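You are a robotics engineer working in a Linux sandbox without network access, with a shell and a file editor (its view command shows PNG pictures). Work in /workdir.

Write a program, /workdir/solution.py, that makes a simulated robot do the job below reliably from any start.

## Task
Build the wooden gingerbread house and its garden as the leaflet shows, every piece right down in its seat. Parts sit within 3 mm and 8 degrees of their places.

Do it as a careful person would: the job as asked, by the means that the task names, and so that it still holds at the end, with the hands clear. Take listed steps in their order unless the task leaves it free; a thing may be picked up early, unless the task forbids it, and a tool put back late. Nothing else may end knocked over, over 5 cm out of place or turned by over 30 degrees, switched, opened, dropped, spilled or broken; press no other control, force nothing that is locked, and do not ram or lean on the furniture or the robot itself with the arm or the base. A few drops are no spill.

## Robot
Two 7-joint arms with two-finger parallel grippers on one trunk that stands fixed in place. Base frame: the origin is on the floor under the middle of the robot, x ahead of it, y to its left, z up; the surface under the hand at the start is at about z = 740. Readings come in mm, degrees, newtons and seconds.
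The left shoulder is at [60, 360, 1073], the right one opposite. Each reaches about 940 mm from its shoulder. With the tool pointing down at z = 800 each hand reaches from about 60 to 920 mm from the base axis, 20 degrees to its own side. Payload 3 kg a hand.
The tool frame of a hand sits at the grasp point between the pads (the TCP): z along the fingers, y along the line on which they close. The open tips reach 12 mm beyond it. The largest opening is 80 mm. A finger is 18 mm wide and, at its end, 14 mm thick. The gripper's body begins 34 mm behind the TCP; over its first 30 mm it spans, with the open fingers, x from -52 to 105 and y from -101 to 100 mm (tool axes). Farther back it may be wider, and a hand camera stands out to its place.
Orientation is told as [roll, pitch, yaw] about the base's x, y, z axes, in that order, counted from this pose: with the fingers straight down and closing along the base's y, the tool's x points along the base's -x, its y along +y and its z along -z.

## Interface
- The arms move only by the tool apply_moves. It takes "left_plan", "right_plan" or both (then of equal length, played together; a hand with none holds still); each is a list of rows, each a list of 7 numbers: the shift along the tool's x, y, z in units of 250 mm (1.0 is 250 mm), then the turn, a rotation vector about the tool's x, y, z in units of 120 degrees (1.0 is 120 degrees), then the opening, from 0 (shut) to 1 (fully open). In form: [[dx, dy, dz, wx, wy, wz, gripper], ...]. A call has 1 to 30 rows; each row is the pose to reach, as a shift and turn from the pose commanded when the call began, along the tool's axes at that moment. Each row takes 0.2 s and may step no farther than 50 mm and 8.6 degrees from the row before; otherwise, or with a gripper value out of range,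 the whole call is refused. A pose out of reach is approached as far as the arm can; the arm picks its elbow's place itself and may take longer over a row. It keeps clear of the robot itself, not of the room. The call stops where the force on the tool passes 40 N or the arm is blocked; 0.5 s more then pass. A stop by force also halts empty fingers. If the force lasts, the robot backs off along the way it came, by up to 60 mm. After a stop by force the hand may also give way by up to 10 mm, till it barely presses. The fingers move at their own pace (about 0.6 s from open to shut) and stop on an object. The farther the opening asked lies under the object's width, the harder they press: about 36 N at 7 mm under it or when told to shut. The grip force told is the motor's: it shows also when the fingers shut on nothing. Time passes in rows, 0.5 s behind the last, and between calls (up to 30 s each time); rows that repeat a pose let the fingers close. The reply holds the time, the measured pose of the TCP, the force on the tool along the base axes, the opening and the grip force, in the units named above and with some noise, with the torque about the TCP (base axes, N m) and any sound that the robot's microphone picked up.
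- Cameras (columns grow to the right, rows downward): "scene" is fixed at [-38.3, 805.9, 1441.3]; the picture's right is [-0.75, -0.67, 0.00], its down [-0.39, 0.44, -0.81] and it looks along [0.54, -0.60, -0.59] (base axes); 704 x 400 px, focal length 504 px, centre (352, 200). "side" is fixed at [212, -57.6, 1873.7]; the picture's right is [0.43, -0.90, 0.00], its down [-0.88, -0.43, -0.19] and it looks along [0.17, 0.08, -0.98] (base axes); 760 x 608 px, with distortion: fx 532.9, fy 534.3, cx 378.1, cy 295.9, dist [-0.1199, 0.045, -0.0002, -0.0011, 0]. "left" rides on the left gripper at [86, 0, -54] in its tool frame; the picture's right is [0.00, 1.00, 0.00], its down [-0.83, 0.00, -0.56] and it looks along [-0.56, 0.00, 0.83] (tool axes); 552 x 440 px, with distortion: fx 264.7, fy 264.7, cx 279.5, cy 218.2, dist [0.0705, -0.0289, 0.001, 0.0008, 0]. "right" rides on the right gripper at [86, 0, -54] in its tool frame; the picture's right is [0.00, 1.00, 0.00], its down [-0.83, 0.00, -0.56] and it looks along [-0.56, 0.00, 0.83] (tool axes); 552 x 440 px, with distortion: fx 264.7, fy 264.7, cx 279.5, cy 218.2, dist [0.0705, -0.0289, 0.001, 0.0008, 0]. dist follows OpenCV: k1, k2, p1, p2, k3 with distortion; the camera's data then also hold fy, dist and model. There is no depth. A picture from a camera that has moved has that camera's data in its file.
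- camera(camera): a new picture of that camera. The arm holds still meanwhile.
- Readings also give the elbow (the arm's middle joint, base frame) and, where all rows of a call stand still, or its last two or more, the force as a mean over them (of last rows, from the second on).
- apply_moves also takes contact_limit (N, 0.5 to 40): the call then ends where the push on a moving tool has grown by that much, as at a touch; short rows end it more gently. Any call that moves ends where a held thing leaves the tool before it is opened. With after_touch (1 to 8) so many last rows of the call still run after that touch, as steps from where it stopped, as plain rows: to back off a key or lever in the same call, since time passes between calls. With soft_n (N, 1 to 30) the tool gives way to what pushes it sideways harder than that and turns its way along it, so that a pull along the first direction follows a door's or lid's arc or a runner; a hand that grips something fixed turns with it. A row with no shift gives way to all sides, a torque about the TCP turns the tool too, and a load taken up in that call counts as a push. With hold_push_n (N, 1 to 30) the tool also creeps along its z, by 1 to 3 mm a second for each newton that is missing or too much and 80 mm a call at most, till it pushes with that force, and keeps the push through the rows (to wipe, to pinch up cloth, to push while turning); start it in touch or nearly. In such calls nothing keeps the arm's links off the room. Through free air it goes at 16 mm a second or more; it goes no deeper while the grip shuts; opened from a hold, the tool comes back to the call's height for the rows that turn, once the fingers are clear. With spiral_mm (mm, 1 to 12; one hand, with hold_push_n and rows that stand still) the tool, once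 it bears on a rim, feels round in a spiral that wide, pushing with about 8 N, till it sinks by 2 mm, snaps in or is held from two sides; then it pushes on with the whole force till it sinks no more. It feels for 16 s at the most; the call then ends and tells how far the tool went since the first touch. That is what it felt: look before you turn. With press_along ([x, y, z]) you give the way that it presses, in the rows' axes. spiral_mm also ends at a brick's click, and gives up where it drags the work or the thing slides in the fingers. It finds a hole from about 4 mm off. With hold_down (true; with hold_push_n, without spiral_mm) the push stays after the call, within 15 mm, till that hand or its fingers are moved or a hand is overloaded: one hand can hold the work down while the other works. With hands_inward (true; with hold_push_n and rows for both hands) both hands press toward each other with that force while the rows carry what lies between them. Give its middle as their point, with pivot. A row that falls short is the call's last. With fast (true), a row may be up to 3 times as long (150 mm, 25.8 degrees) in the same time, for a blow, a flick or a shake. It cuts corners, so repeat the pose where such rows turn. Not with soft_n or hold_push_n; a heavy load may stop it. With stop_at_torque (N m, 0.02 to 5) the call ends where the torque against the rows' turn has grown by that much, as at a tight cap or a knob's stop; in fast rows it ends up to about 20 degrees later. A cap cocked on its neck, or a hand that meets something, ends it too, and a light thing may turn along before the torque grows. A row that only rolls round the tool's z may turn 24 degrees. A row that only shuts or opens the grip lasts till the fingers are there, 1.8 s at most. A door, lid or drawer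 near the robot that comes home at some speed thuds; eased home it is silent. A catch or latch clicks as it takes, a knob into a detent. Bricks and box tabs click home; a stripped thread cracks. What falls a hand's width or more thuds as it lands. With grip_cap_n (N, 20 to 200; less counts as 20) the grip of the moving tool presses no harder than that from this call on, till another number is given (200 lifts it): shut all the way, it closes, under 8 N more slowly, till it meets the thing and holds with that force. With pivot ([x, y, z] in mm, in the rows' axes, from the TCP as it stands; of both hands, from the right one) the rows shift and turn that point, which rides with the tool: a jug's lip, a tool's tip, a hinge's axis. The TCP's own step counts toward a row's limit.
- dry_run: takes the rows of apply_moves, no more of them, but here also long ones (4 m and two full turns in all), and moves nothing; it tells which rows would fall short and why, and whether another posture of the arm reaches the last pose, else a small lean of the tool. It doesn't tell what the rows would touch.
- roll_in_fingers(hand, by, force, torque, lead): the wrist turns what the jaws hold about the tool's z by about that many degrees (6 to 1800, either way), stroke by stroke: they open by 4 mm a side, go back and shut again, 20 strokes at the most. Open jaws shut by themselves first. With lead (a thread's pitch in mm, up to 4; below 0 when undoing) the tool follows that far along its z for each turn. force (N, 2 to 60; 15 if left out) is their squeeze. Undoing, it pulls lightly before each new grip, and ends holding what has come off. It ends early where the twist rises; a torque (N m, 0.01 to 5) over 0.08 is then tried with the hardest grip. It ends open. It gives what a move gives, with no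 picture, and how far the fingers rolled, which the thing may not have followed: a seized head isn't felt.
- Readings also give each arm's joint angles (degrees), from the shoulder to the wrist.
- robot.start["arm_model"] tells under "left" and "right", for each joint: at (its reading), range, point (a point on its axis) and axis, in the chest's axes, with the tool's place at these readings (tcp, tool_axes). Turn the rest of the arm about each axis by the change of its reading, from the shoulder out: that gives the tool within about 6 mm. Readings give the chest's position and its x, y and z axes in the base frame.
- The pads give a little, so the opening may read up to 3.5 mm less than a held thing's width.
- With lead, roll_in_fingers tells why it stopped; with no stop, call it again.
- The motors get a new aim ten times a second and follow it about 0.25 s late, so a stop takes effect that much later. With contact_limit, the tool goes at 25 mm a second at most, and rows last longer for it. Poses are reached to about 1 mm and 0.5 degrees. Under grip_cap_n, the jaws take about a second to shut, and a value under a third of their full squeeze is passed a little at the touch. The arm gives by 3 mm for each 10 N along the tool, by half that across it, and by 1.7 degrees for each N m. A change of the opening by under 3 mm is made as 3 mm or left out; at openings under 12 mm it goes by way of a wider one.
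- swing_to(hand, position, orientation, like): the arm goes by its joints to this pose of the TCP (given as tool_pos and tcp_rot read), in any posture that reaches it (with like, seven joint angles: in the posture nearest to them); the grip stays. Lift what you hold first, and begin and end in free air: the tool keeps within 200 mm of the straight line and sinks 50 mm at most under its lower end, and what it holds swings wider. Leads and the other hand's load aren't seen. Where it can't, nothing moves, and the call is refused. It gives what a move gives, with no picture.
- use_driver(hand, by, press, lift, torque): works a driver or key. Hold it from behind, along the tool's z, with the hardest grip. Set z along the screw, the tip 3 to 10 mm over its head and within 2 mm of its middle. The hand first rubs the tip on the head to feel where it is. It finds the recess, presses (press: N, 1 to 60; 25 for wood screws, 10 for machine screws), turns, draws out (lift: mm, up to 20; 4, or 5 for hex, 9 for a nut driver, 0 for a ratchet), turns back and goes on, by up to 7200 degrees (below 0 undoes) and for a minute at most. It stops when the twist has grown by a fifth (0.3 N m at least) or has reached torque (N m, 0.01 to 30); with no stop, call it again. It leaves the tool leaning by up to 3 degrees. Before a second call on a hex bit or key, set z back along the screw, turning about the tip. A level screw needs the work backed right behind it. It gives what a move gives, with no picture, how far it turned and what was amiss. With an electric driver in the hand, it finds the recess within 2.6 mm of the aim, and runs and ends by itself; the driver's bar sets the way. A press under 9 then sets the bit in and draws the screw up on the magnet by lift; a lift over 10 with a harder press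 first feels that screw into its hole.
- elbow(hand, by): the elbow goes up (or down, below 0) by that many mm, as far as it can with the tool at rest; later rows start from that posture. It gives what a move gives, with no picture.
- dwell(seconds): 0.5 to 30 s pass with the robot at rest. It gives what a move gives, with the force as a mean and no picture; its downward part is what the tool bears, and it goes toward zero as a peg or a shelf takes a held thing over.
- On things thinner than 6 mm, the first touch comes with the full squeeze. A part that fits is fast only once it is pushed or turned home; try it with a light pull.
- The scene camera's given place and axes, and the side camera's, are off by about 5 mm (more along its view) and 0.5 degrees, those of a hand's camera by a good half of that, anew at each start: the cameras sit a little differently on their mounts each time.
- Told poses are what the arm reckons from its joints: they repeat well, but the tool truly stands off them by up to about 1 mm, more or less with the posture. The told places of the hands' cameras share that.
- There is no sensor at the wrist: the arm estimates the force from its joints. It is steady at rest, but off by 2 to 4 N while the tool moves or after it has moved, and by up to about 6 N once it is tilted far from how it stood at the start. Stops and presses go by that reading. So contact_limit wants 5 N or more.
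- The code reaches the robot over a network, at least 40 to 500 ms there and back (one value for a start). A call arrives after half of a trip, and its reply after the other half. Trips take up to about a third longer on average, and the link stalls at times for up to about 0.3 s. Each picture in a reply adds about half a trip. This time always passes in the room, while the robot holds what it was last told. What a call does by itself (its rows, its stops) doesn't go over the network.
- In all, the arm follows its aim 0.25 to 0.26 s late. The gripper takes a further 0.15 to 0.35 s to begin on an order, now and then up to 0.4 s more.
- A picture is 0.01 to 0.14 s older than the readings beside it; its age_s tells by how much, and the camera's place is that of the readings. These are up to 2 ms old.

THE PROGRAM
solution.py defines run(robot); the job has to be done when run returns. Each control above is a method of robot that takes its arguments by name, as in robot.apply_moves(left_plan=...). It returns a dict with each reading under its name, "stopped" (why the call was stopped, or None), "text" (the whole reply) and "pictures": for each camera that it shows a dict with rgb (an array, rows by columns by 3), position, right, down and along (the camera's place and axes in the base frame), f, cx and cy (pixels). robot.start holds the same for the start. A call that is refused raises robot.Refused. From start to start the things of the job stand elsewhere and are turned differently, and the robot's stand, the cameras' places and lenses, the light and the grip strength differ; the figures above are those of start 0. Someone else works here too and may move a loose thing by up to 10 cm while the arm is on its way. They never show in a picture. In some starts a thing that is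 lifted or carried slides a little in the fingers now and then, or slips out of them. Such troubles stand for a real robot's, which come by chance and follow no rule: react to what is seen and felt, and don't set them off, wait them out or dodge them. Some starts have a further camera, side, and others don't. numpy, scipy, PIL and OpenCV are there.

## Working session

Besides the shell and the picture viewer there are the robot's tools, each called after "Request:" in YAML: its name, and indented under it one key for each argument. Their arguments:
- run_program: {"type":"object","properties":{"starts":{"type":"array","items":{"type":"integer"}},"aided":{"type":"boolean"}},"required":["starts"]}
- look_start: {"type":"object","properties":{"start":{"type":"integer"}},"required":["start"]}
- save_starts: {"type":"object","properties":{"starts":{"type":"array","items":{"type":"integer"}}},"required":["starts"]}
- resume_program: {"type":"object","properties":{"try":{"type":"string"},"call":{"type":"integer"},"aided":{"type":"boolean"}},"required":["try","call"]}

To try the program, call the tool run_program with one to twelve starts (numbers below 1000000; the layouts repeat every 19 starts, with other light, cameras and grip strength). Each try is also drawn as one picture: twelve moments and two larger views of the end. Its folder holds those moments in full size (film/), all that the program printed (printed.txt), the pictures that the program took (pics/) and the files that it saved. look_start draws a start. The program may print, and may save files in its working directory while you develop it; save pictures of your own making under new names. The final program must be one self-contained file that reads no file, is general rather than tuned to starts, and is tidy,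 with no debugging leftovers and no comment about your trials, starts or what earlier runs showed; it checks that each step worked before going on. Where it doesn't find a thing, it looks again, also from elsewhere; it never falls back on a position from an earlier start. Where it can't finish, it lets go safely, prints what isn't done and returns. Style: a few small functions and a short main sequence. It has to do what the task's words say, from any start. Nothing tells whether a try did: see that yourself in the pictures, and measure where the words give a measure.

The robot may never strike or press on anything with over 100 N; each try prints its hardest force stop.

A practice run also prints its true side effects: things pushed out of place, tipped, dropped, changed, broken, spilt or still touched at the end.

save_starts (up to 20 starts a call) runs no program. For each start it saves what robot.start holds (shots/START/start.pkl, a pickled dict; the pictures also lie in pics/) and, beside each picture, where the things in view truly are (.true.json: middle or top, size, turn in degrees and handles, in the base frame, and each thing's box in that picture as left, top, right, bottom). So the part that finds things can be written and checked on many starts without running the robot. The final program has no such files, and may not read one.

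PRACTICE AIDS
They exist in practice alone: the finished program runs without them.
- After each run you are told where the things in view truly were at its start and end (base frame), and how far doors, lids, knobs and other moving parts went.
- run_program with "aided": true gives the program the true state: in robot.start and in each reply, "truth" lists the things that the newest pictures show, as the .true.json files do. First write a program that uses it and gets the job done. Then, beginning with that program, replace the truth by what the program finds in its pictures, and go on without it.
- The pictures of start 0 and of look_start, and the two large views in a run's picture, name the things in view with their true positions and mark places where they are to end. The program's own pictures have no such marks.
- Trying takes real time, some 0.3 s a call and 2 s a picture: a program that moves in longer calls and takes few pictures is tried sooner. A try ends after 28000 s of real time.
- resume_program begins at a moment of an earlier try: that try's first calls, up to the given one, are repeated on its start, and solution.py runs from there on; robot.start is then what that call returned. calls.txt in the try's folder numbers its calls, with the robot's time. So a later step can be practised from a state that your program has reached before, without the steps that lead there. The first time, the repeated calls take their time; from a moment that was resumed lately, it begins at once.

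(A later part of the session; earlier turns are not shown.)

```bash
cd /workdir/dev; cat p6_site.py
```

```text
# ---------------------------------------------------------------- keeping track of the table

SURVEY = [      # the left hand's views of the table: x, y, yaw and pitch
    (510, 60, 0, 22), (660, 130, -20, 25), (630, 420, 0, 30), (430, 280, 0, 30), (500, 520, 0, 22)]
AROUND = [      # its views of a point: distance, yaw and pitch
    (300, -80, 30), (260, -130, 25), (280, -40, 5), (280, 60, 30), (250, 30, 40), (250, 0, 10)]
DEPTHS = {**dict.fromkeys(SEATS, 12), 'wall': 70, 'gable': 70, 'beam': 8, 'roof': 9.5, 'chimney': 11}
STAND_INS = {'lollipop': 'chimney', 'chimney': 'lollipop'}      # parts with the same peg
MARGINS = (2.5, 0, -3)                  # kept round the palm's rough model: as a rule, and where nothing else will do
LEVEL = [3, 3, 0.5, 0.1, 0.1, 3]        # how far a thing that rests on a level top may be off: shifts and turns
SEATED = [0.6, 0.6, 0.3, 0.7, 0.7, 2]   # the same for a part in its place,
RAISED = [0.5, 0.5, 2.5, 1, 1, 2]       # for one that may not be right down,
LEANING = [1.5, 1.5, 1.5, 2, 2, 2]      # for one that leans on something,
FREE = [4, 4, 4, 8, 8, 8]               # and for one that has only just been found


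class Site:
    """The two hands and all that is known to be on the table."""

    def __init__(self, robot):
        self.hands = [Hand(robot, side) for side in ('left', 'right')]
        self.things, self.decks, self.bounds = [], {}, np.inf * np.array([(-1, -1), (1, 1)])
        self.seats, self.stores = [], []        # the places where parts belong, and those where they can wait
        self.lost, self.failures = [], []       # parts to be looked for, and poses of the tool that did not work
        self.margin, self.troubles = MARGINS[0], 0

    def around(self, *without):
        """The things, less these and what they carry."""
        return [t for t in self.things if t not in without and t.carrier not in without]

    def solids(self, *without):
        return [(t.shape, t.frame) for t in self.around(*without)]

    def missed(self):
        """The parts that are missed in their places, and may still be close to them."""
        return [(t.shape, t.frame) for t in self.lost if (t.place or t).depth]

    def places(self, kind):
        return [place for place in self.stores + self.seats if place.kind == kind]

    def part_in(self, place):
        return next((t for t in self.things if t.place is place), None)

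    def is_empty(self, place):
        return all(np.linalg.norm((t.frame - place.frame)[:3, 3]) > 5 for t in self.things if t.kind in SEATS)

    def other(self, hand):
        return self.hands[hand is self.hands[0]]

    def by_nearness(self, point):
        return sorted(self.hands, key=lambda hand: -hand.sign * point[1])

    def on_table(self, points, border):
        return ((points[..., :2] > self.bounds[0] + border) & (points[..., :2] < self.bounds[1] - border)).all(-1)

    def short_of_back(self, points, border):
        """Tells which points keep this far from the table's back edge, behind which a wall may stand."""
        return points[..., 0] < self.bounds[1, 0] - border

    def level_at(self, points):
        """The height of the table or the deck under each point."""
        levels = np.full(len(points), TABLE_Z)
        for deck in self.decks.values():
            levels[over(deck, points)] = TABLE_Z + DECK
        return levels

    # ------------------------------------------------------------ getting about

    def go(self, hand, end):
        room = Room(self.solids(hand) + self.missed() + self.other(hand).bodies)
        load = hand.load and (hand.load.shape, hand.load.local)
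        for _ in range(2):
            poses = route(hand, room, end, load)
            if not hand.reaches(sampled(poses, 24)):
                line = route(hand, room, end, load, straight=True)
                poses = line if hand.reaches(sampled(line, 24)) else poses
                note('  route', 'straight' if poses is line else 'short')  #D
            if hand.follow(poses):
                return
            if hand.stopped:
                break
        raise Trouble(f'the {hand.side} hand was stopped on its way')

    def park(self, hand):
        """Takes the hand out of the way and unwinds its arm; where the joints bar the way, from high above."""
        end = shift(400, 540 * hand.sign, 1080) @ DOWN
        if np.linalg.norm(hand.frame[:3, 3] - end[:3, 3]) < 20:
            return
        try:
            self.go(hand, end)
        except Trouble as trouble:
            if hand.stopped or isinstance(trouble, Slip):
                raise
            hand.slide((0, 0, 1150 - hand.frame[2, 3]), 20, 20)
        if hand.frame[2, 3] > 1060:
            hand.swing(end)

    def travel(self, hand, end, beyond=None):
        """Brings the hand to a pose, with the other one out of the way; checks that the arm can go on to beyond."""
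        self.park(self.other(hand))
        try:
            self.go(hand, end)
            if beyond is not None and not self.can_go_on(hand, beyond):
                self.park(hand)
                raise Trouble(f'the {hand.side} arm has no room to go on')
        except Trouble as trouble:
            self.failures += [beyond] * 2 * (beyond is not None and not isinstance(trouble, Slip))
            raise

    def can_go_on(self, hand, end):
        forearm = Room(self.solids(hand)).clearance(WRIST, hand.chain.wrist(end, hand.joints))
        return forearm >= 0 and hand.reaches(interpolated([hand.aim, end], 15))

    def look_from(self, hand, choices):
        """For each list of poses, takes a picture from the first that the hand can take up freely."""
        room, views = Room(self.solids() + self.missed()), []
        for tools in choices:
            for tool, joints, margin in zip(tools, *hand.chain.solve(np.array(tools))):
                bodies = (PALM, tool), (fingers(OPEN), tool), (WRIST, hand.chain.wrist(tool, joints))
                if margin > 5 and self.short_of_back(apply(tool, PALM.corners), 40).all() \
                        and min(room.clearance(*body, 40) for body in bodies) >= 30:
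                    hand.opening = OPEN
                    self.travel(hand, tool)
                    views.append(hand.look())
                    break
        return views

    def overview(self, hand, offset=(0, 0)):
        aside = shift(*offset)
        return self.look_from(hand, [[aside @ viewpoint((x, y * hand.sign, TABLE_Z), 400, yaw * hand.sign, pitch)]
                                     for x, y, yaw, pitch in SURVEY])

    def circle_views(self, hand, point, scale=1.0):
        return self.look_from(hand, [[viewpoint(point, scale * distance + more, yaw * hand.sign, pitch)
                                      for more in (0, 50, 100)] for distance, yaw, pitch in AROUND])

    # ------------------------------------------------------------ finding things

    def search(self, kind, shape, views, without=(), near=None, reach=140, tumbled=False, hints=()):
        """The likeliest pose in which the views show such a thing, or None."""
        others, count = self.solids(*without), int(2500 / len(views) ** 0.5)
        evidence = [Evidence(view, others) for view in views]

        def possible(frames, level=None):
            middles = frames[:, :3, :3] @ shape.middle + frames[:, :3, 3]
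            keep = self.on_table(middles, -10) & (kind in FIXTURES or level is None or self.level_at(middles) == level)
            keep &= near is None or np.linalg.norm((middles - near)[:, :2], axis=1) < reach
            keep &= kind in FIXTURES or self.short_of_back(middles, 45)
            return list(frames[keep & (kind != 'leaflet' or frames[:, 0, 1] > 0.8)])

        def judged(frame, spread):
            frame, share = fit(shape, frame, views, spread, others=others)
            likely = kind in FIXTURES or share > 0.45 and self.could_lie(kind, frame, without)
            score = likely * share * likeness(shape, frame[None], evidence, 200)[0]
            return frame, score * (0.93 if spread is FREE else 1), spread

        levels = [TABLE_Z] if kind in FIXTURES else [TABLE_Z, TABLE_Z + DECK]
        frames = [frame for level, rest, shown in itertools.product(levels, RESTS[kind], evidence)
                  for frame in possible(resting_guesses(shape, shift(z=level) @ rest, shown, count), level)]
        frames = frames and climb(shape, np.array(frames), evidence, [2 + shape.radius / 12] * 2 + [0, 0, 0, 5])
        results = [judged(frame, LEVEL) for frame in frames[:5]] + [judged(frame, FREE) for frame in hints]
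        if tumbled:
            frames = [frame for shown in evidence for frame in possible(tumbled_guesses(shape, shown, 8 * count))]
            frames = frames and climb(shape, np.array(frames), evidence, [3 + shape.radius / 15] * 3 + [9] * 3, 90, 14)
            results += [judged(frame, FREE) for frame in frames[:6]]
        if tumbled and (empty := [place.frame for place in self.places(kind) if self.is_empty(place)]):
            askew = climb(shape, jittered(empty, shape.middle, [5, 5, 5, 4, 4, 4], 1500), evidence, [1.5] * 6, 20, 8)
            results += [judged(frame, RAISED) for frame in empty] + [judged(frame, FREE) for frame in askew[:2]]
        if not results:
            return None
        frame, _, spread = best(results)
        results += [judged(frame @ shift(*shape.middle) @ turn(axis, 180) @ shift(*-shape.middle), spread)
                    for axis in (X, Y, Z) if kind != 'leaflet' and (spread is FREE or abs(frame[2, :3] @ axis) > 0.99)]
        frame, score, _ = best(results)
        note('search', kind, [(apply(f, shape.middle).round(), round(f[2, 2], 2), round(c, 2)) for f, c, _ in sorted(results, key=lambda r: -r[1])[:4]], views=views, show=[(shape, frame)], others=others)  #D
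        return frame if score > (0.25 if kind in FIXTURES else 0.35) else None

    def could_lie(self, kind, frame, without):
        """Tells whether a part at this pose touches something without being far inside it."""
        middle = apply(frame, SHAPES[kind].middle)
        known = any(t.kind == kind and np.linalg.norm(t.middle - middle) < 10 for t in self.around(*without))
        if known or not self.short_of_back(middle, 45):
            return False
        sunk = any(np.linalg.norm((place.frame - frame)[:3, 3]) < 16 for place in self.places(kind))
        return sunk or -7 < Room(self.solids(*without)).clearance(SHAPES[kind], frame) < 5

    def discover(self, kind, views, **options):
        """Adds a part that the views show and that is not known yet."""
        frame = self.search(kind, SHAPES[kind], views, **options)
        if frame is not None:
            self.things.append(Thing(kind, frame))
            self.lodge(self.things[-1])
        return frame is not None

    def lodge(self, part):
        """Notes the place that a part is right down in, if there is one."""
        part.place = None
        for place in self.places(part.kind):
            if not self.part_in(place) and is_down(part.kind, unsunk(part.frame, place), seat_pose(self, place)):
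                part.place = place
        part.put(unsunk(part.frame, part.place), part.place and part.place.carrier)

    def rounds(self, near):
        """Sets of views from round a point, and then from all over the table."""
        views = []
        for hand in self.by_nearness(near):
            views = views + self.circle_views(hand, near * (1, 1, 0) + (TABLE_Z + DECK) * Z)
            yield views
        for offset in ((0, 0), (90, 60), (-70, -60)):
            yield sum((self.overview(hand, offset) for hand in self.hands), [])

    def find(self, kind, near):
        """Looks for a part till it is found, and makes sure of it from close by."""
        for views in filter(None, self.rounds(near)):
            self.verify(views)
            frame = self.search(kind, SHAPES[kind], views, tumbled=True)
            if frame is not None:
                point = apply(frame, SHAPES[kind].middle)
                close = self.circle_views(self.by_nearness(point)[0], point, 0.6 + SHAPES[kind].radius / 300)
                self.follow_decks(close)
                shown = close + views * (len(close) < 3)
                if close and self.discover(kind, shown, near=point, reach=60, tumbled=True, hints=[frame]):
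                    return True
        return False

    def lose(self, part):
        part.put(part.frame, None)
        self.things.remove(part)
        self.lost.append(part)

    def take_stock(self):
        while self.lost and not any(hand.load for hand in self.hands):
            found = self.find(self.lost[0].kind, self.lost[0].middle)
            part = self.lost.pop(0)
            if not found:
                raise Trouble(f'a {part.kind} is not to be found')

    # ------------------------------------------------------------ the first look round

    def survey(self):
        """Finds the decks and the leaflet, gauges both cameras on the board, and finds the loose parts."""
        views = {hand: self.overview(hand) for hand in self.hands}
        for hand in self.hands:
            find_pads(hand, views[hand])
        self.bounds = table_bounds(sum(views.values(), []))
        for kind in FIXTURES:
            self.add_fixture(kind, sum(views.values(), []))
        self.gauge_cameras(views)
        seen = sum(views.values(), [])
        self.follow_decks(seen)
        leaflet = next(t for t in self.things if t.kind == 'leaflet')
        self.refit(leaflet, seen, LEVEL, rested(leaflet.shape, leaflet.frame, TABLE_Z))
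        for kind in ('roof', 'beam', 'chimney', 'gumdrop'):
            self.lost += [Thing(kind, self.decks['board'].frame) for _ in SEATS[kind] if not self.discover(kind, seen)]

    def add_fixture(self, kind, views):
        shape = Assembly([(SHAPES[name], seat) for name, seat in [(kind, pose()), *STOCK.get(kind, [])]])
        frame = self.search(kind, shape, views)
        if frame is None:
            frame = self.search(kind, shape, sum((self.overview(hand, (-60, 0)) for hand in self.hands), []))
        if frame is None:
            raise Trouble(f'the {kind} is not to be found')
        thing = Thing(kind, frame)
        self.things.append(thing)
        if kind not in STOCK:
            return
        self.decks[kind] = thing
        for name, seats in {'board': SEATS, 'tray': TRAY_SEATS, 'rack': RACK_SEATS}[kind].items():
            for seat in seats:
                place = Thing(name, seat, thing, 13 if kind == 'rack' else DEPTHS[name])
                (self.seats if kind == 'board' else self.stores).append(place)
                if name in STAND_INS and (kind, name) != ('board', 'chimney'):
                    self.stores.append(Thing(STAND_INS[name], seat, thing, DEPTHS[STAND_INS[name]]))
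                if any(seat is stocked for _, stocked in STOCK[kind]):
                    self.things.append(Thing(name, seat, thing))
                    self.things[-1].place = place

    def gauge_cameras(self, views):
        """Finds where each camera sits on its hand, and shifts each arm's frame so that both agree on the board."""
        board, found = self.decks['board'], {}
        for hand in self.hands[::-1]:
            views[hand] += self.circle_views(hand, board.middle)
            found[hand] = calibrate(hand, views[hand], board.shape, board.local)
            board.local = rested(board.shape, found[hand], TABLE_Z)
        for hand in self.hands:
            hand.offset = shift(*(board.frame - found[hand])[:3, 3])
            for view in views[hand]:
                view.tool = hand.offset @ view.tool
            note('mount', hand.side, twist(hand.mount @ inverse(MOUNT)), hand.offset[:3, 3], hand.tint)  #D

    # ------------------------------------------------------------ measuring known things

    def follow(self, deck, views, *without):
        """Measures a deck anew, together with the parts in it."""
        stock = [(t.shape, t.local) for t in self.around(*without) if t.carrier is deck]
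        whole = Assembly([(deck.shape, pose()), *stock])
        others, guess = self.solids(deck), rested(deck.shape, deck.frame, TABLE_Z)
        frame, share = fit(whole, guess, views, LEVEL, others=others)
        note('follow', deck.kind, twist(inverse(deck.frame) @ frame), share, views=views, show=[(whole, frame)], others=others)  #D
        if share < 0.6:
            guesses = [guess @ shift(*aside) for aside in circle(0, 0, 6, 6)]
            guesses += [self.search(deck.kind, whole, views, [deck], deck.middle)] if share < 0.45 else []
            refits = [fit(whole, start, views, LEVEL, others=others) for start in guesses if start is not None]
            if best(refits)[1] > share + 0.12:
                frame, share = best(refits)
                note('REFOLLOW', deck.kind, twist(inverse(deck.frame) @ frame), share, views=views, show=[(whole, frame)], others=others)  #D
        if share < 0.3:
            raise Trouble(f'the {deck.kind} is not where it was')
        deck.local = frame

    def follow_decks(self, views):
        for deck in self.decks.values():
            if sum(view.shows(deck.middle[None], fingers=False)[0] for view in views) > 1:
                with contextlib.suppress(Trouble):
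                    self.follow(deck, views)

    def focus(self, place, views):
        """Measures a deck more finely near this place, by the holes round it."""
        deck = place.carrier
        others = [(t.shape, t.frame) for t in self.things if t is not deck]
        deck.local, _ = fit(deck.shape.marks_near(place.local[:3, 3], 45), deck.frame, views,
                            [1.5, 1.5, 1, 0.05, 0.05, 0.2], place.frame, others, (3, 3, 2, 1.5, 1.5))

    def refit(self, part, views, spread, guess=None):
        """Measures a part anew; gives the share of its edges that were found."""
        others = self.solids(part) + (part.carrier.bodies if part.carrier in self.hands else [])
        frame, share = fit(part.shape, part.frame if guess is None else guess, views, spread, others=others)
        note('refit', part.kind, twist(inverse(part.frame) @ frame), share, views=views, show=[(part.shape, frame)], others=others)  #D
        if share > 0.3:
            part.put(unsunk(frame, part.place), part.carrier)
        return share

    def refit_placed(self, part, views):
        """Measures a part that is down in a place, where it may lean as far as its play allows."""
        known, seat = part.frame, nearest_twin(part.kind, seat_pose(self, part.place), part.frame)
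        share = self.refit(part, views, SEATED, seat)
        if share < 0.65:
            leans = np.r_[circle(0, 0, 1.7, 4), circle(0, 0, 3.4, 8)]
            leaning = [known] + [seat @ turn((*lean, 0), 1) for lean in leans]
            guess, better = best(fit(part.shape, guess, views, SEATED, others=self.solids(part)) for guess in leaning)
            if better > share + 0.1:
                return self.refit(part, views, SEATED, guess)
        return share

    def refit_loose(self, part, views):
        part.local = shift(z=max(TABLE_Z - apply(part.frame, part.shape.corners)[:, 2].min(), 0)) @ part.frame
        rest = rested(part.shape, part.frame, self.level_at(part.middle[None])[0])
        resting = np.abs(apply(rest, part.shape.corners) - apply(part.frame, part.shape.corners)).max() < 2.5
        return self.refit(part, views, LEVEL, rest) if resting else self.refit(part, views, LEANING)

    def locate(self, part, views):
        """Measures a part before it is gripped; notes it as lost if it is gone."""
        if part.carrier in self.hands:
            self.refit(part, views, LEANING)
            return
        if part.place:
            self.follow(part.carrier, views)
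        share = self.refit_placed(part, views) if part.place else self.refit_loose(part, views)
        least = 0.55 if part.kind in PLATES and not part.place else 0.4
        if share < least + 0.1 and not part.place:
            frame = self.search(part.kind, part.shape, views, [part], part.middle, hints=[part.frame])
            if frame is not None and fit(part.shape, frame, views, LEVEL, others=self.solids(part))[1] > share + 0.1:
                part.local = nearest_twin(part.kind, frame, part.frame)
                share = self.refit_loose(part, views)
        if share < least:
            self.lose(part)
            raise Trouble(f'the {part.kind} is not where it was')

    def verify(self, views, least=0.3):
        """Checks that the parts which these views show well are still where they were; notes the others as lost."""
        self.follow_decks(views)
        walled = all(self.part_in(seat) for seat in self.seats if seat.kind in PLATES)
        captive = [t for t in self.things if t.place in self.seats and (t.kind in PLATES or t.kind == 'post' and walled)]
        for part in [t for t in self.things if t.kind in SEATS and t not in captive]:
            showing = [view for view in views if shows_well(view, part, self.solids(part))]
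            if len(showing) > 1:
                share = self.refit(part, showing, RAISED) if part.place else self.refit_loose(part, showing)
                if share < least or part.place and not is_down(part.kind, part.frame, seat_pose(self, part.place)):
                    self.lose(part)


def shows_well(view, part, others):
    if np.linalg.norm(view.camera[:3, 3] - part.middle) >= 380:
        return False
    facing = facing_edges(part.shape, part.frame, view)
    return len(visible_edges(part.shape, part.frame, view, others)) > 0.4 * len(facing)


def over(deck, points):
    """Tells which points lie over a deck."""
    return deck.shape.distances(apply(inverse(deck.frame), points) * (1, 1, 0) - 0.5 * Z)[:, 0] < 0


def rested(shape, frame, level):
    """The pose nearest to this one in which the shape rests on a top at that level."""
    rest = shape.resting(-frame[2, :3])
    rotation = frame[:3, :3] @ rest[:3, :3].T
    rest = turn(Z, np.degrees(np.arctan2(rotation[1, 0] - rotation[0, 1], rotation[0, 0] + rotation[1, 1]))) @ rest
    return shift(*(apply(frame, shape.middle) - apply(rest, shape.middle))[:2], level) @ rest


def unsunk(frame, place):
    """Raises a measured pose that lies a little deeper than the place allows, as it may in a view from above."""
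    sunk = place.frame[2, 3] - frame[2, 3] if place else 0
    return shift(z=sunk * (0 < sunk < 8)) @ frame


def is_down(kind, frame, seat):
    """Tells whether a part is right down in a seat; pegs and grooves leave no room to be down and yet off to a side."""
    error = twist(inverse(nearest_twin(kind, seat, frame)) @ frame)
    aside = 1 if kind in ('beam', 'roof') else 0.5
    return np.linalg.norm(error[:3] * (aside, aside, 1)) < 2.4 and np.linalg.norm(error[3:]) < 7


def bearers_of(site, place):
    kind = {'beam': 'gable', 'roof': 'gable', 'chimney': 'beam'}.get(place.kind) if place in site.seats else None
    return [part for part in site.things if part.kind == kind and part.place in site.seats]


def seat_pose(site, place):
    """Where a part has to go: the beam, the roof and the chimney follow the parts that bear them."""
    bearers = bearers_of(site, place)
    if not bearers:
        return place.frame
    top = (120 if bearers[0].kind == 'gable' else 20) * Z
    offsets = [apply(part.frame, top) - apply(part.place.frame, top) for part in bearers]
    middle = shift(*np.mean(offsets, axis=0)[:2])
    if len(bearers) == 1:
        return middle @ place.frame
    line = bearers[0].place.middle - bearers[1].place.middle
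    yaw = np.degrees(np.cross(line, offsets[0] - offsets[1])[2] / (line @ line))
    centre = (bearers[0].place.middle + bearers[1].place.middle) / 2
    return middle @ shift(*centre) @ turn(Z, yaw) @ shift(*-centre) @ place.frame
```

```bash
cd /workdir/dev; cat p7_task.py
```

```text
# ---------------------------------------------------------------- moving one part

def come_to(hand, tool, way_out, wide):
    """Brings the open fingers gently round a part; tells whether they got there."""
    if not hand.move(backed(tool, 25, way_out), backed(tool, 14, way_out), step=6, contact_limit=12):
        return False
    for aside in (0, 0.7, -0.7, 1.4, -1.4) if wide else (0,):
        aim = tool @ shift(y=aside)
        if wide:
            hand.move(backed(aim, 9, way_out), step=4, contact_limit=10)
        if hand.move(backed(aim, 4, way_out), step=3 if wide else 6, contact_limit=10):
            hand.move(aim, step=2, contact_limit=10)
        if np.linalg.norm((hand.frame - aim)[:3, 3]) < 1.8:
            return True
        hand.move(backed(hand.aim, 6, way_out), step=4)
    return False


def approach(site, hand, part, grip, way_out):
    """Looks at a part from two distances; tells False if it has moved, so that the plan no longer fits."""
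    planned, views = part.frame, []
    for distance in (80, 36):
        hand.move(backed(part.frame @ grip.frame, distance, way_out), step=20)
        views.append(hand.look())
        site.locate(part, views[-1:])
        if np.abs(twist(inverse(planned) @ part.frame)).max() > 6:
            return False
    site.locate(part, views)
    return True


def is_held(part, grip, width):
    """Tells by the opening whether the fingers have closed on this part, and on nothing else."""
    if grip.play < ROUGH:
        return grip.width - 3.5 < width < grip.width + 1.5
    return 2.5 < width < (8 if part.kind in PLATES else OPEN)


def take(site, hand, part, grip, way_out):
    """Grips a part; tells False if it had moved."""
    if not approach(site, hand, part, grip, way_out):
        return False
    tool = part.frame @ grip.frame
    if come_to(hand, tool, way_out, grip.width + SPARE > OPEN):
        hand.set_opening(0)
        note('gripped', part.kind, hand.width, twist(inverse(tool) @ hand.frame))  #D
        if is_held(part, grip, hand.width):
            error = twist(inverse(hand.frame) @ tool) * (1, 0, 1, *((0, 1, 0) if grip.play < 1 else (1, 1, 1)))
            hand.doubt, hand.pressed = 1.5 if part.carrier in site.hands else 0.3, False
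            part.put(hand.frame @ untwist(error) @ inverse(grip.frame), hand)
            part.place, part.urgent, hand.load, hand.grip, hand.hold = None, False, part, grip, part.local
            return True
        hand.set_opening(grip.width + SPARE)
    site.failures.append(tool)
    part.misses += 1
    hand.move(backed(hand.aim, 25, way_out), backed(hand.aim, 80, way_out), step=10)
    raise Trouble(f'the fingers missed the {part.kind}')


def pick(site, part, leg):
    """Grips the part and lifts it clear; tells whether it is held as planned."""
    hand, way_out, depth = leg.hand, leg.start.out, part.place.depth if part.place else 0
    part.put(part.frame @ leg.start.twin, part.carrier)
    hand.opening = min(leg.grip.width + SPARE, OPEN)
    site.travel(hand, backed(part.frame @ leg.grip.frame, 80, way_out), part.frame @ leg.grip.frame)
    if not take(site, hand, part, leg.grip, way_out):
        return False
    if not hand.slide((depth + 6) * way_out, 4, 20):
        raise Trouble(f'the {part.kind} does not come loose')
    hand.move(shift(*(20 if depth else 45) * way_out) @ hand.aim, step=10)
    if leg.grip.play < ROUGH and leg.grip not in UPRIGHT_GRIPS[part.kind]:
        check_load(site, hand, hand.look())
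    return as_planned(leg)


def drag(site, part, leg):
    """Presses two fingertips lightly on a lying plate and draws it along."""
    hand, tool = leg.hand, part.frame @ leg.grip.frame
    hand.opening = leg.grip.width + SPARE
    site.travel(hand, backed(tool, 80, leg.start.out), tool)
    if not approach(site, hand, part, leg.grip, leg.start.out):
        return
    hand.move(backed(tool, 25, leg.start.out), step=10)
    hand.move(tool, shift(z=-8) @ tool, step=2, contact_limit=7)
    for target in interpolated([tool, leg.place.frame @ leg.grip.frame], 20):
        target[2, 3] = hand.aim[2, 3]
        hand.move(target, step=2, hold_push_n=7, press_along=(-hand.frame[2, :3]).tolist())
    hand.move(shift(z=70) @ hand.aim, step=10)
    part.local = leg.place.frame
    site.locate(part, [hand.look()])


def as_planned(leg):
    error = twist(leg.hand.load.local @ leg.grip.frame)
    return np.linalg.norm(error[:3]) < 3 and np.linalg.norm(error[3:]) < 5 and leg.hand.grip.play == leg.grip.play


def check_load(site, hand, view):
    """Measures how the part lies in the fingers; the more it would have moved, the better the picture has to match."""
    part, others, before = hand.load, site.solids(hand.load), view.tool @ hand.hold
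    play, doubt = hand.grip.play, hand.doubt
    axes = pinch_poses((view.tool[:3, 3], view.tool[:3, 1]), -Z)[0]
    sure, least = (0.85, 0.6) if part.kind in PLATES else (0.7, 0.36)       # a plate seen edge-on matches easily
    if max(play, doubt) < 1 and not hand.pressed:                           # left alone, a part only slides down
        sure -= 0.22

    def slid(depth, along, reaches=(2, 2, 1.5, 1.5)):
        spread = [doubt, 0.15, along, play, max(play, 1.3 * doubt), play]
        return fit(part.shape, shift(*depth * axes[:3, 2]) @ before, [view], spread, axes, others, reaches)

    def near(guess, spread, handicap, start=None):
        frame, share = fit(part.shape, guess, [view], spread, view.tool, others, (5, 4, 3, 2, 2, 1.5, 1.5), start)
        return frame, share - handicap

    still, share = best([slid(0, doubt), slid(0, doubt, (5, 4, 3, 2, 1.5, 1.5))])
    results = [(still, share + 0.08)]
    results += [result for result in (slid(depth, 2) for depth in (-4, -1.5, 1.5, 4, 7, 10, 13, 16, 19))
                if np.linalg.norm((result[0] - still)[:3, 3]) > 1.5]
    if best(results)[1] < sure:
        shifted, turned = [5, 0.15, 5, play, play, play], [5, 0.15, 5, 2 * play, 7, 3 * play]
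        starts = view.tool @ jittered(hand.hold[None], inverse(hand.hold)[:3, 3], turned, 2000)
        for start in [best(results)[0], *climb(part.shape, starts, [Evidence(view)], [0.7] * 6, 12, 4)[:4]]:
            results += [near(before, shifted, 0.06, start), near(before, turned, 0.11, start)]
        results += [near(view.tool @ turn(Y, side * angle) @ hand.hold, [2, 0.15, 2, play, 4, play], 0.11)
                    for angle in range(8, 65, 8) for side in (-1, 1)]
    frame, share = best(results)
    note('load', part.kind, twist(inverse(view.tool) @ frame @ inverse(hand.hold)), share, 'still' if frame is still else 'MOVED', results[0][1], views=[view], show=[(part.shape, frame)], others=others)  #D
    if share < least:
        hand.grip = dataclasses.replace(hand.grip, play=ROUGH)
        return
    part.put(frame, hand)
    if frame is not still or max(play, doubt) > 1:
        hand.hold = part.local


def hand_over(site, leg):
    """Holds the part out, and takes it with the other hand."""
    giver, part, (taker, grip) = leg.hand, leg.hand.load, leg.taker
    site.travel(giver, leg.place.frame @ leg.grip.frame)
    check_load(site, giver, giver.look())
    tool, held = part.frame @ grip.frame, giver.grip
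    ahead = tool @ shift(z=-130)
    if not as_planned(leg) or not taker.reaches([*sampled(route(taker, Room(site.solids()), ahead)), tool]):
        return
    taker.opening = min(grip.width + SPARE, OPEN)
    site.go(taker, ahead)
    if take(site, taker, part, grip, -tool[:3, 2]):
        giver.load = None
        giver.set_opening(held.width + SPARE)
        giver.move(giver.aim @ shift(z=-40), step=6, contact_limit=15)
        giver.move(giver.aim @ shift(z=-60), step=20)
        check_load(site, taker, taker.look())


def sight(site, hand, place, views):
    """Adds a view of the held part and the place that it goes to, and measures both."""
    views.append(hand.look())
    check_load(site, hand, views[-1])
    site.follow(place.carrier, views[-1:])
    site.focus(place, views[-2:])
    for bearer in bearers_of(site, place):
        site.refit(bearer, views[-2:], SEATED)


def height_over(site, part, place):
    return (part.frame - seat_pose(site, place))[:3, 3] @ place.way_out


def descend(site, hand, place):
    """Lowers the held part along the place's axis till it touches something; slowly at the rim and at the bottom."""
    for level, step in ((place.depth + 3, 3), (place.depth - 6, 1.5), (4, 5), (-10, 1.5)):
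        way = height_over(site, hand.load, place) - level
        if way > 2 and not hand.slide(-way * place.way_out, step, 9):
            break


def push_home(site, leg, spiral):
    """Lowers the held part, presses and feels round if it stops short; tells whether it has gone in."""
    hand, part, place = leg.hand, leg.hand.load, leg.place
    descend(site, hand, place)
    note('pushed', part.kind, height_over(site, part, place) < 1.8, twist(inverse(seat_pose(site, place) @ leg.end.twin) @ part.frame))  #D
    for options in ({}, {'spiral_mm': spiral})[:2 if spiral else 1]:
        before = height_over(site, part, place)
        if before > 1.8 + SHORT * (place in site.stores):
            hand.press(-place.way_out, **options)
            note('felt', part.kind, twist(inverse(seat_pose(site, place) @ leg.end.twin) @ part.frame))  #D
            if 1.8 < height_over(site, part, place) < before - 2:
                descend(site, hand, place)
    if hand.grip.play > 1:
        check_load(site, hand, hand.look())
    upright = part.frame[:3, 2] @ place.frame[:3, 2] > np.cos(np.radians(5))
    return upright and height_over(site, part, place) < 0.4 * place.depth


def insert(site, leg):
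    """Puts the held part right down into the place; tells False if it has slid, so that the plan no longer fits."""
    hand, part, place, views = leg.hand, leg.hand.load, leg.place, []

    def aim(height):
        return shift(*height * place.way_out) @ seat_pose(site, place) @ leg.end.twin @ inverse(part.local)

    site.travel(hand, aim(place.depth + 55), aim(0))
    sight(site, hand, place, views)
    for spiral in (0, 4, 4, 6):
        hand.move(aim(place.depth + 12), step=15)
        sight(site, hand, place, views)
        if not as_planned(leg):
            return False
        hand.move(aim(place.depth + 8), step=5)
        if OFFSET and spiral < 6: hand.move(aim(place.depth + 8) @ turn(Z, (a := RANDOM.uniform(0, 360))) @ shift(x=OFFSET) @ turn(Z, -a), step=5)  #D
        if push_home(site, leg, spiral):
            if spiral and bearers_of(site, place):
                hand.move(aim(height_over(site, part, place) + 0.5), step=1, contact_limit=9)
            return True
        hand.pressed = True
        hand.slide((place.depth + 4 - height_over(site, part, place)) * place.way_out, 5, 25)
    site.failures += [aim(0)] * 2
    hand.move(aim(place.depth + 30), step=15)
    raise Trouble(f'the {part.kind} does not go in')


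def lay_down(site, leg):
    """Lowers the held part onto a free spot till it touches."""
    tool = leg.place.frame @ leg.end.twin @ inverse(leg.hand.load.local)
    site.travel(leg.hand, shift(z=40) @ tool, tool)
    if leg.hand.slide((0, 0, -34), 4, 10):
        leg.hand.slide((0, 0, -10), 1.5, 7)


def let_go(site, leg):
    """Opens the fingers, backs off and checks that the part has stayed in the place."""
    hand, part, place = leg.hand, leg.hand.load, leg.place
    doubtful = not is_down(part.kind, part.frame, seat_pose(site, place))
    hand.load, part.place = None, place if place.depth else None
    part.put(seat_pose(site, place) @ leg.end.twin, place.carrier)
    hand.set_opening(hand.grip.width + SPARE)
    tool = hand.aim
    hand.move(backed(tool, 15, place.way_out), step=5, contact_limit=15)
    hand.move(backed(tool, 25, place.way_out), backed(tool, 60, place.way_out), step=20)
    views = [hand.look()]
    if not place.depth:
        site.locate(part, views)
        return
    site.follow(place.carrier, views, part)
    share = site.refit(part, views, RAISED)
    if share < 0.68 or doubtful or not is_down(part.kind, part.frame, seat_pose(site, place)):
        views += site.circle_views(hand, part.middle, 0.75)
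        site.follow(place.carrier, views, part)
        share = site.refit(part, views, RAISED, seat_pose(site, place) @ leg.end.twin)
    note('left', part.kind, share, len(views), twist(inverse(seat_pose(site, place) @ leg.end.twin) @ part.frame))  #D
    if share < 0.6 or not is_down(part.kind, part.frame, seat_pose(site, place)):
        site.lose(part)
        raise Trouble(f'the {part.kind} did not stay in its place')


def carry_out(site, part, leg):
    """Takes a part along a leg, as far as things stay as they were planned."""
    note('LEG', part.kind, leg.hand.side, round(leg.cost, 1), leg.grip.width, leg.grip.play, twist(leg.grip.frame @ DOWN), 'drag' if leg.drags else 'goal' if leg.place in site.seats else 'hand' if leg.taker else 'hole' if leg.place.depth else 'spot')  #D
    if leg.drags:
        drag(site, part, leg)
    elif not leg.hand.load and not pick(site, part, leg):
        return
    elif leg.taker:
        hand_over(site, leg)
    elif not leg.place.depth:
        lay_down(site, leg)
        let_go(site, leg)
    elif insert(site, leg):
        let_go(site, leg)


# ---------------------------------------------------------------- the job

MOST_TRIES, MOST_TROUBLES = 16, 12      # for one seat, and in the whole job


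def recover(site, trouble):
    """After trouble, notes what the hands have lost and takes them away."""
    print(f'Trouble: {trouble}.')
    site.troubles += 1
    note('TROUBLE', trouble)  #D
    for hand in site.hands:
        if hand.load and (isinstance(trouble, Slip) or hand.width < 2):
            part, hand.load = hand.load, None
            site.lose(part)
        with contextlib.suppress(Trouble):
            if hand.frame[2, 3] < 960:
                hand.slide((0, 0, 50), 10, 20)
    for hand in site.hands:
        with contextlib.suppress(Trouble):
            site.park(hand)


@contextlib.contextmanager
def recovering(site):
    try:
        yield
    except Trouble as trouble:
        recover(site, trouble)


def candidates(site, kind):
    """The parts to be moved next: the one in hand, else any that are in the way, else those of this kind."""
    parts = [t for t in site.things if t.kind in SEATS and t.place not in site.seats]
    held = [t for t in parts if t.carrier in site.hands]
    own = sorted((t for t in parts if t.kind == kind), key=lambda t: (t.misses // 2, t.frame[2, 2] > 0.95))
    strays = [t for t in parts if t.urgent
              or not t.place and over(site.decks['board'], apply(t.frame, t.shape.cloud)).any()]
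    later = [t for t in topmost(site) if own and ORDER.index(kind) < min(ORDER.index(t.kind), ORDER.index('roof'))]
    return held or later or strays or own


def topmost(site):
    """The seated parts of the last step that has been done."""
    seated = [t for t in site.things if t.place in site.seats]
    return [t for t in seated if t.kind == max((t.kind for t in seated), key=ORDER.index)]


def obstacles(site, part):
    """The parts that keep the hand from this one and can be taken away next; the house comes down in reverse order."""
    def freed_by(gone):
        return any(ways_to_pick(site, part, site.solids(part, *gone), rough) for rough in (False, True))

    distances = {t: np.linalg.norm(t.middle - part.middle) for t in site.around(part) if t.kind in SEATS}
    others = sorted(distances, key=distances.get)
    movable = [t for t in others if t.place not in site.seats and distances[t] < 200]
    if freed_by(movable):
        return sorted(movable[:4], key=lambda t: not freed_by([t]))
    part.urgent = freed_by(others)
    return [t for t in others if t in topmost(site) and part.urgent]


def next_leg(site, seat, parts):
    """The part to move, and how: toward the seat if possible, else to a better place, else what is in its way."""
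    holds = list(itertools.product(site.hands, UPRIGHT_GRIPS[seat.kind]))
    for deck in site.decks.values():
        deck.local = rested(deck.shape, deck.frame, TABLE_Z)
    for site.margin in MARGINS:
        if parts[0].kind == seat.kind and not ways_to_hold(site, seat, holds, site.solids(*parts)):
            continue
        for part in parts:
            if part.kind == seat.kind and (leg := plan(site, part, seat)):
                return part, leg
        for part in [part for part in parts if part.place not in site.stores]:
            if leg := plan_away(site, part, part.kind != seat.kind) or plan_drag(site, part):
                return part, leg
        for part in obstacles(site, parts[0]) if site.margin < MARGINS[0] else ():
            if leg := plan_away(site, part):
                return part, leg
    if parts[0].carrier not in site.hands:
        site.lose(parts[0])
    raise Trouble(f'no grip brings the {parts[0].kind} any further')


def work_on(site, seat):
    """Does the next thing that brings a part into this seat."""
    dump_state(site)  #D
    if parts := candidates(site, seat.kind):
        carry_out(site, *next_leg(site, seat, parts))
    else:
        site.lost.append(seat)


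def gets_hemmed_in(site, part):
    """Tells whether a part will be much harder to grip where it lies once the house is up."""
    house = [(seat.shape, seat.frame) for seat in site.seats if seat.kind not in ('gumdrop', 'fence')]
    staying = [(t.shape, t.frame) for t in site.around(part) if t.kind not in (*ORDER[:5], 'gumdrop')]
    later, now = (min([way.cost for way in ways_to_pick(site, part, solids).values()], default=99)
                  for solids in (staying + house, staying))
    note('ahead', part.kind, part.middle, later, now)  #D
    return later > now + 5


def clear_ahead(site):
    """Stands those small parts in the tray that would be hemmed in by the house."""
    with recovering(site):
        site.take_stock()
    for part in [t for t in site.things if t.kind in ('chimney', 'gumdrop')]:
        for _ in range(4 if gets_hemmed_in(site, part) else 0):
            stores = [store for store in spare_holes(site, part.kind) if store.carrier is site.decks['tray']]
            if stores and part in site.things and not part.place:
                dump_state(site)  #D
                with recovering(site):
                    carry_out(site, *next_leg(site, stores[0], [part]))


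def empty_seats(site):
    return [seat for seat in site.seats if not site.part_in(seat)]


def inspect(site):
    """Looks the house and the garden over from all sides."""
    board = site.decks['board']
    views = sum((site.circle_views(hand, board.middle + 50 * Z, 1.1) for hand in site.hands), [])
    site.verify(views, 0.55)


def build(site):
    """Fills the seats in their order, looks the work over, and fills again any seat that is found empty."""
    tries, inspected = collections.Counter(), False
    while site.troubles < MOST_TROUBLES:
        with recovering(site):
            site.take_stock()
            seat = next(iter(empty_seats(site)), None)
            tries[seat] += 1
            if tries[seat] > MOST_TRIES or inspected and not seat:
                return
            inspected = False
            if seat:
                work_on(site, seat)
            else:
                inspect(site)
                inspected = True


def report(site):
    missing = [seat.kind for seat in empty_seats(site)] if site.seats else ['everything']
    print(f'Not done. Still to be seated: {", ".join(missing)}.' if missing else 'The house and its garden are built.')


def finish(site):
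    """Sets down what a hand still holds, and takes both hands away."""
    for hand in site.hands:
        with contextlib.suppress(Trouble):
            if hand.load and (leg := plan_away(site, hand.load)):
                carry_out(site, hand.load, leg)
        with contextlib.suppress(Trouble):
            if hand.load:
                hand.slide((0, 0, TABLE_Z - hand.frame[2, 3]), 5, 8)
                hand.load = None
                hand.set_opening(hand.width + SPARE)
                hand.slide((0, 0, 60), 10, 20)
        with contextlib.suppress(Trouble):
            site.park(hand)


def run(robot):
    site = Site(robot)
    try:
        if load_state(site): site.survey = site.take_stock; globals()['clear_ahead'] = lambda site: 0  #D
        site.survey()
        clear_ahead(site)
        build(site)
    except Exception as error:      # whatever ends the work, the hands still have to let go safely
        print(f'Stopped: {error}.')
        note(traceback.format_exc())  #D
    report(site)
    finish(site)
```

```bash
cd /workdir/dev; cat p4_arm.py; cat p1_geo.py | head -60
```

```text
# ---------------------------------------------------------------- the arms

class Chain:
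    """The joints of an arm, for telling beforehand what it can reach."""

    def __init__(self, model, chest):
        self.at, self.limits = np.array(model['at']), np.array(model['range'])
        self.points, self.axes = apply(chest, np.array(model['point'])), unit(np.array(model['axis']) @ chest[:3, :3].T)
        self.tool = chest @ pose(model['tcp'], Rotation.from_matrix(np.transpose(model['tool_axes'])).as_matrix())
        back, inward = -self.axes[0, 2] * self.axes[4], self.axes[0, 2] * self.axes[5]
        self.forearm = pose(self.points[5], Rotation.align_vectors([back, inward], [X, Z])[0].as_matrix())
        self.limits[3, 0] = 30          # beyond this the elbow turns over

    def forward(self, joints):
        """The tool's poses at many sets of joint angles, and their Jacobians."""
        frames, lines = np.tile(pose(), (len(joints), 1, 1)), []
        for point, axis, angles in zip(self.points, self.axes, (joints - self.at).T):
            lines.append((frames[:, :3, :3] @ point + frames[:, :3, 3], frames[:, :3, :3] @ axis))
            step = np.tile(pose(), (len(joints), 1, 1))
            step[:, :3, :3] = Rotation.from_rotvec(angles[:, None] * axis, degrees=True).as_matrix()
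            step[:, :3, 3] = point - step[:, :3, :3] @ point
            frames = frames @ step
        frames = frames @ self.tool
        return frames, np.stack([np.c_[np.radians(np.cross(axis, frames[:, :3, 3] - point)), 4 * axis]
                                 for point, axis in lines], axis=2)

    def wrist(self, tool, joints):
        """The pose of the forearm's end with the tool at this pose."""
        for k in (6, 5):
            tool = tool @ inverse(self.tool) @ shift(*self.points[k]) @ turn(self.axes[k], self.at[k] - joints[k]) \
                @ shift(*-self.points[k]) @ self.tool
        return tool @ inverse(self.tool) @ self.forearm

    def solve(self, targets):
        """Joint angles for many poses, and how many degrees each set keeps from the limits (below 0: out of reach)."""
        joints, margins = self._descend(targets, 0)
        tight = np.flatnonzero(margins < 10)
        if len(tight):
            others, room = self._descend(targets[tight], 55)
            better = room > margins[tight] + 3
            joints[tight[better]], margins[tight[better]] = others[better], room[better]
        return joints, margins

    def alike(self, joints, near):
        """The shoulder has two sets of angles for each posture; gives the usable one that is nearer to those."""
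        other = joints * (1, -1, 1, 1, 1, 1, 1) - np.copysign(180, joints) * (1, 0, 1, 0, 0, 0, 0)
        usable = (np.abs(other) < self.limits[:, 1] - 12)[:3].all()
        return other if usable and np.linalg.norm(other - near) < np.linalg.norm(joints - near) else joints

    def _descend(self, targets, swing):
        """Solves with the elbow up and swung out by about that angle."""
        bearing = np.degrees(np.arctan2(*(targets[:, :2, 3] - self.points[0, :2]).T[::-1]))
        yaw = np.degrees(np.arctan2(-targets[:, 0, 1], targets[:, 1, 1]))
        easy = np.tile([0.7 * swing, 25 + 0.3 * swing, -swing, 100, 0.4 * swing, 55, 0], (len(targets), 1))
        easy[:, 0] += self.axes[0, 2] * bearing
        easy[:, 6] = (-self.axes[0, 2] * (yaw - bearing) + 225) % 360 - 225
        joints = easy.copy()
        for pull in np.r_[np.full(18, 0.2), np.zeros(8)]:
            frames, jacobians = self.forward(joints)
            turns = Rotation.from_matrix(targets[:, :3, :3] @ frames[:, :3, :3].transpose(0, 2, 1))
            errors = np.c_[targets[:, :3, 3] - frames[:, :3, 3], 4 * turns.as_rotvec(degrees=True)]
            roomy = np.clip(joints, self.limits[:, 0] + 25, self.limits[:, 1] - 25)
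            drift = pull * ((easy - joints) * [0, 0, 0.6, 0, 0.2, 0, 0] + 3 * (roomy - joints))
            rest = errors - dot(jacobians, drift[:, None])
            gains = np.linalg.solve(jacobians @ jacobians.transpose(0, 2, 1) + 0.2 * np.eye(6), rest[..., None])
            joints = np.clip(joints + np.clip(drift + (gains * jacobians).sum(1), -12, 12), *self.limits.T)
        margins = np.minimum(joints - self.limits[:, 0], self.limits[:, 1] - joints).min(1)
        return joints, np.where(np.linalg.norm(errors, axis=1) < 1, margins, -1)


def interpolated(poses, step):
    """Poses along these, at most step mm and 7.5 degrees apart, without the first."""
    result = []
    for start, end in zip(poses, poses[1:]):
        six = twist(inverse(start) @ end)
        count = int(max(np.linalg.norm(six[:3]) / step, np.linalg.norm(six[3:]) / 7.5)) + 1
        result += [start @ untwist(six * (k + 1) / count) for k in range(count)]
    return result


class Hand:
    """One arm with its gripper and its camera."""

    def __init__(self, robot, side):
        self.robot, self.side, self.sign = robot, side, 1 if side == 'left' else -1
        chest = pose(robot.start['chest position'], np.transpose(robot.start['chest axes']))
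        self.chain = Chain(robot.start['arm_model'][side], chest)
        self.mount, self.tint, self.offset, self.bias = MOUNT, np.zeros(2), pose(), pose()
        self.opening, self.load, self.grip = OPEN, None, None
        self.hold, self.doubt = None, 0     # the load's pose in the hand, and how far that may be off
        self.pressed = False                # whether the load has been pressed against something
        self.read(robot.start)

    def read(self, reply, step=None):
        """Takes in the readings after a call that was to make this step; tells whether it ran to its end.

        Rows count from the commanded pose, about which the readings scatter; so a running mean tracks that pose.
        """
        rotation = Rotation.from_euler('xyz', reply[self.side + '_tcp_rot'], degrees=True).as_matrix()
        self.reading = pose(reply[self.side + '_tool_pos'], rotation) @ DOWN
        self.width, self.joints = reply[self.side + '_width'], np.array(reply[self.side + '_joint angles'])
        miss = twist(inverse(self.reading) @ self.commanded @ step) if step is not None else np.full(6, 9)
        self.stopped = reply['stopped'] or 'the arm leant on something' * ('leant on' in reply['text'])
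        ended = not self.stopped and np.abs(miss).max() < 4
        doubt = self.gain + 0.08 + (np.linalg.norm(twist(step) * (1, 1, 1, 4, 4, 4)) / 150) ** 2 if ended else 1e6
        self.gain, self.commanded = doubt / (doubt + 1), self.reading @ untwist(miss / (doubt + 1))
        if self.load and (self.width < 2 or 'left the tool' in self.stopped):
            raise Slip(f'the {self.load.kind} slipped out of the fingers')
        return ended

    @property
    def frame(self):
        return self.offset @ self.reading @ self.bias

    @property
    def aim(self):
        return self.offset @ self.commanded @ self.bias

    @property
    def bodies(self):
        return [(shape, self.frame @ frame) for shape, frame in hand_bodies(self.width)]

    def look(self):
        view = View(self.robot.camera(camera=self.side)['pictures'][self.side], self)
        self.bias = inverse(self.offset @ self.reading) @ view.tool
        return view

    def plan(self, poses):
        rows = [np.zeros(6)]
        for target in poses:
            row = twist(inverse(self.aim) @ target)
            either_way = row[3:], row[3:] - 360 * unit(row[3:])
            row[3:] = min(either_way, key=lambda turns: np.linalg.norm(turns - rows[-1][3:]))
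            rows.append(row)
        units = np.repeat([250, 120], 3)
        return {self.side + '_plan': [[*map(float, row / units), self.opening / OPEN] for row in rows[1:]]}

    def reaches(self, poses):
        try:
            return 'fall short' not in self.robot.dry_run(**self.plan(poses))['text']
        except self.robot.Refused:
            return False

    def send(self, poses, **options):
        try:
            return self.robot.apply_moves(**self.plan(poses), **options)
        except self.robot.Refused as refusal:
            raise Trouble(f'a move was refused ({refusal})') from refusal

    def move(self, *poses, step=40, **options):
        """Goes through the poses; tells whether nothing stopped it."""
        poses = interpolated([self.aim, *poses], step)
        return all(self.read(self.send(rows, **options), inverse(self.aim) @ rows[-1])
                   for rows in [poses[k:k + 22] for k in range(0, len(poses), 22)])

    def follow(self, route):
        """Goes along a route; the fingers open no wider till the hand has risen to the first of its poses."""
        wanted, self.opening = self.opening, min(self.opening, self.width)
        risen = wanted < self.width + 3 or self.move(route[0])
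        self.opening = wanted
        return risen and self.move(*route)

    def slide(self, vector, step, limit):
        """Shifts the hand, till the force on it grows by the limit; tells whether it went all the way."""
        return self.move(shift(*vector) @ self.aim, step=step, contact_limit=limit)

    def press(self, direction, **options):
        """Presses steadily in this direction for a second, or for as long as a spiral search takes."""
        along = (direction @ self.frame[:3, :3]).tolist()
        self.read(self.send([self.aim] * 5, hold_push_n=10, press_along=along, **options))

    def set_opening(self, opening):
        self.opening = min(opening, OPEN)
        self.move(self.aim, self.aim)

    def swing(self, end):
        """Goes by the joints to this pose and into the arm's easy posture, unless it is nearly there."""
        easy, told = self.chain.solve(end[None])[0][0], inverse(self.offset) @ end @ inverse(self.bias)
        if np.abs(self.joints - easy).max() > 25:
            angles = Rotation.from_matrix((told @ DOWN)[:3, :3]).as_euler('xyz', degrees=True)
            with contextlib.suppress(self.robot.Refused):
                self.read(self.robot.swing_to(hand=self.side, position=told[:3, 3].tolist(),
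                                              orientation=angles.tolist(), like=easy.tolist()))


"""Builds the wooden gingerbread house and its garden in the leaflet's order.

Lengths are in mm and angles in degrees; poses are 4 x 4 matrices in the base frame unless named otherwise.
"""
import collections
import contextlib
import copy
import dataclasses
import functools
import itertools

import cv2
import numpy as np
from scipy.ndimage import maximum_filter1d
from scipy.spatial import ConvexHull
from scipy.spatial.transform import Rotation

X, Y, Z = np.eye(3)
RANDOM = np.random.default_rng(0)


class Trouble(Exception):
    """A step did not work out."""


class Slip(Trouble):
    """A held part is no longer in the fingers."""


# ---------------------------------------------------------------- poses and solids

def pose(position=(0, 0, 0), rotation=None):
    result = np.eye(4)
    result[:3, 3] = position
    if rotation is not None:
        result[:3, :3] = rotation
    return result


def shift(x=0.0, y=0.0, z=0.0):
    return pose((x, y, z))


def turn(axis, degrees):
    return pose(rotation=cv2.Rodrigues(np.radians(degrees) * np.asarray(axis, float))[0])


def inverse(frame):
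    return pose(-frame[:3, :3].T @ frame[:3, 3], frame[:3, :3].T)


def apply(frame, points):
    return points @ frame[:3, :3].T + frame[:3, 3]


def twist(frame):
    """The shift and the rotation vector of a pose."""
    return np.r_[frame[:3, 3], Rotation.from_matrix(frame[:3, :3]).as_rotvec(degrees=True)]
```

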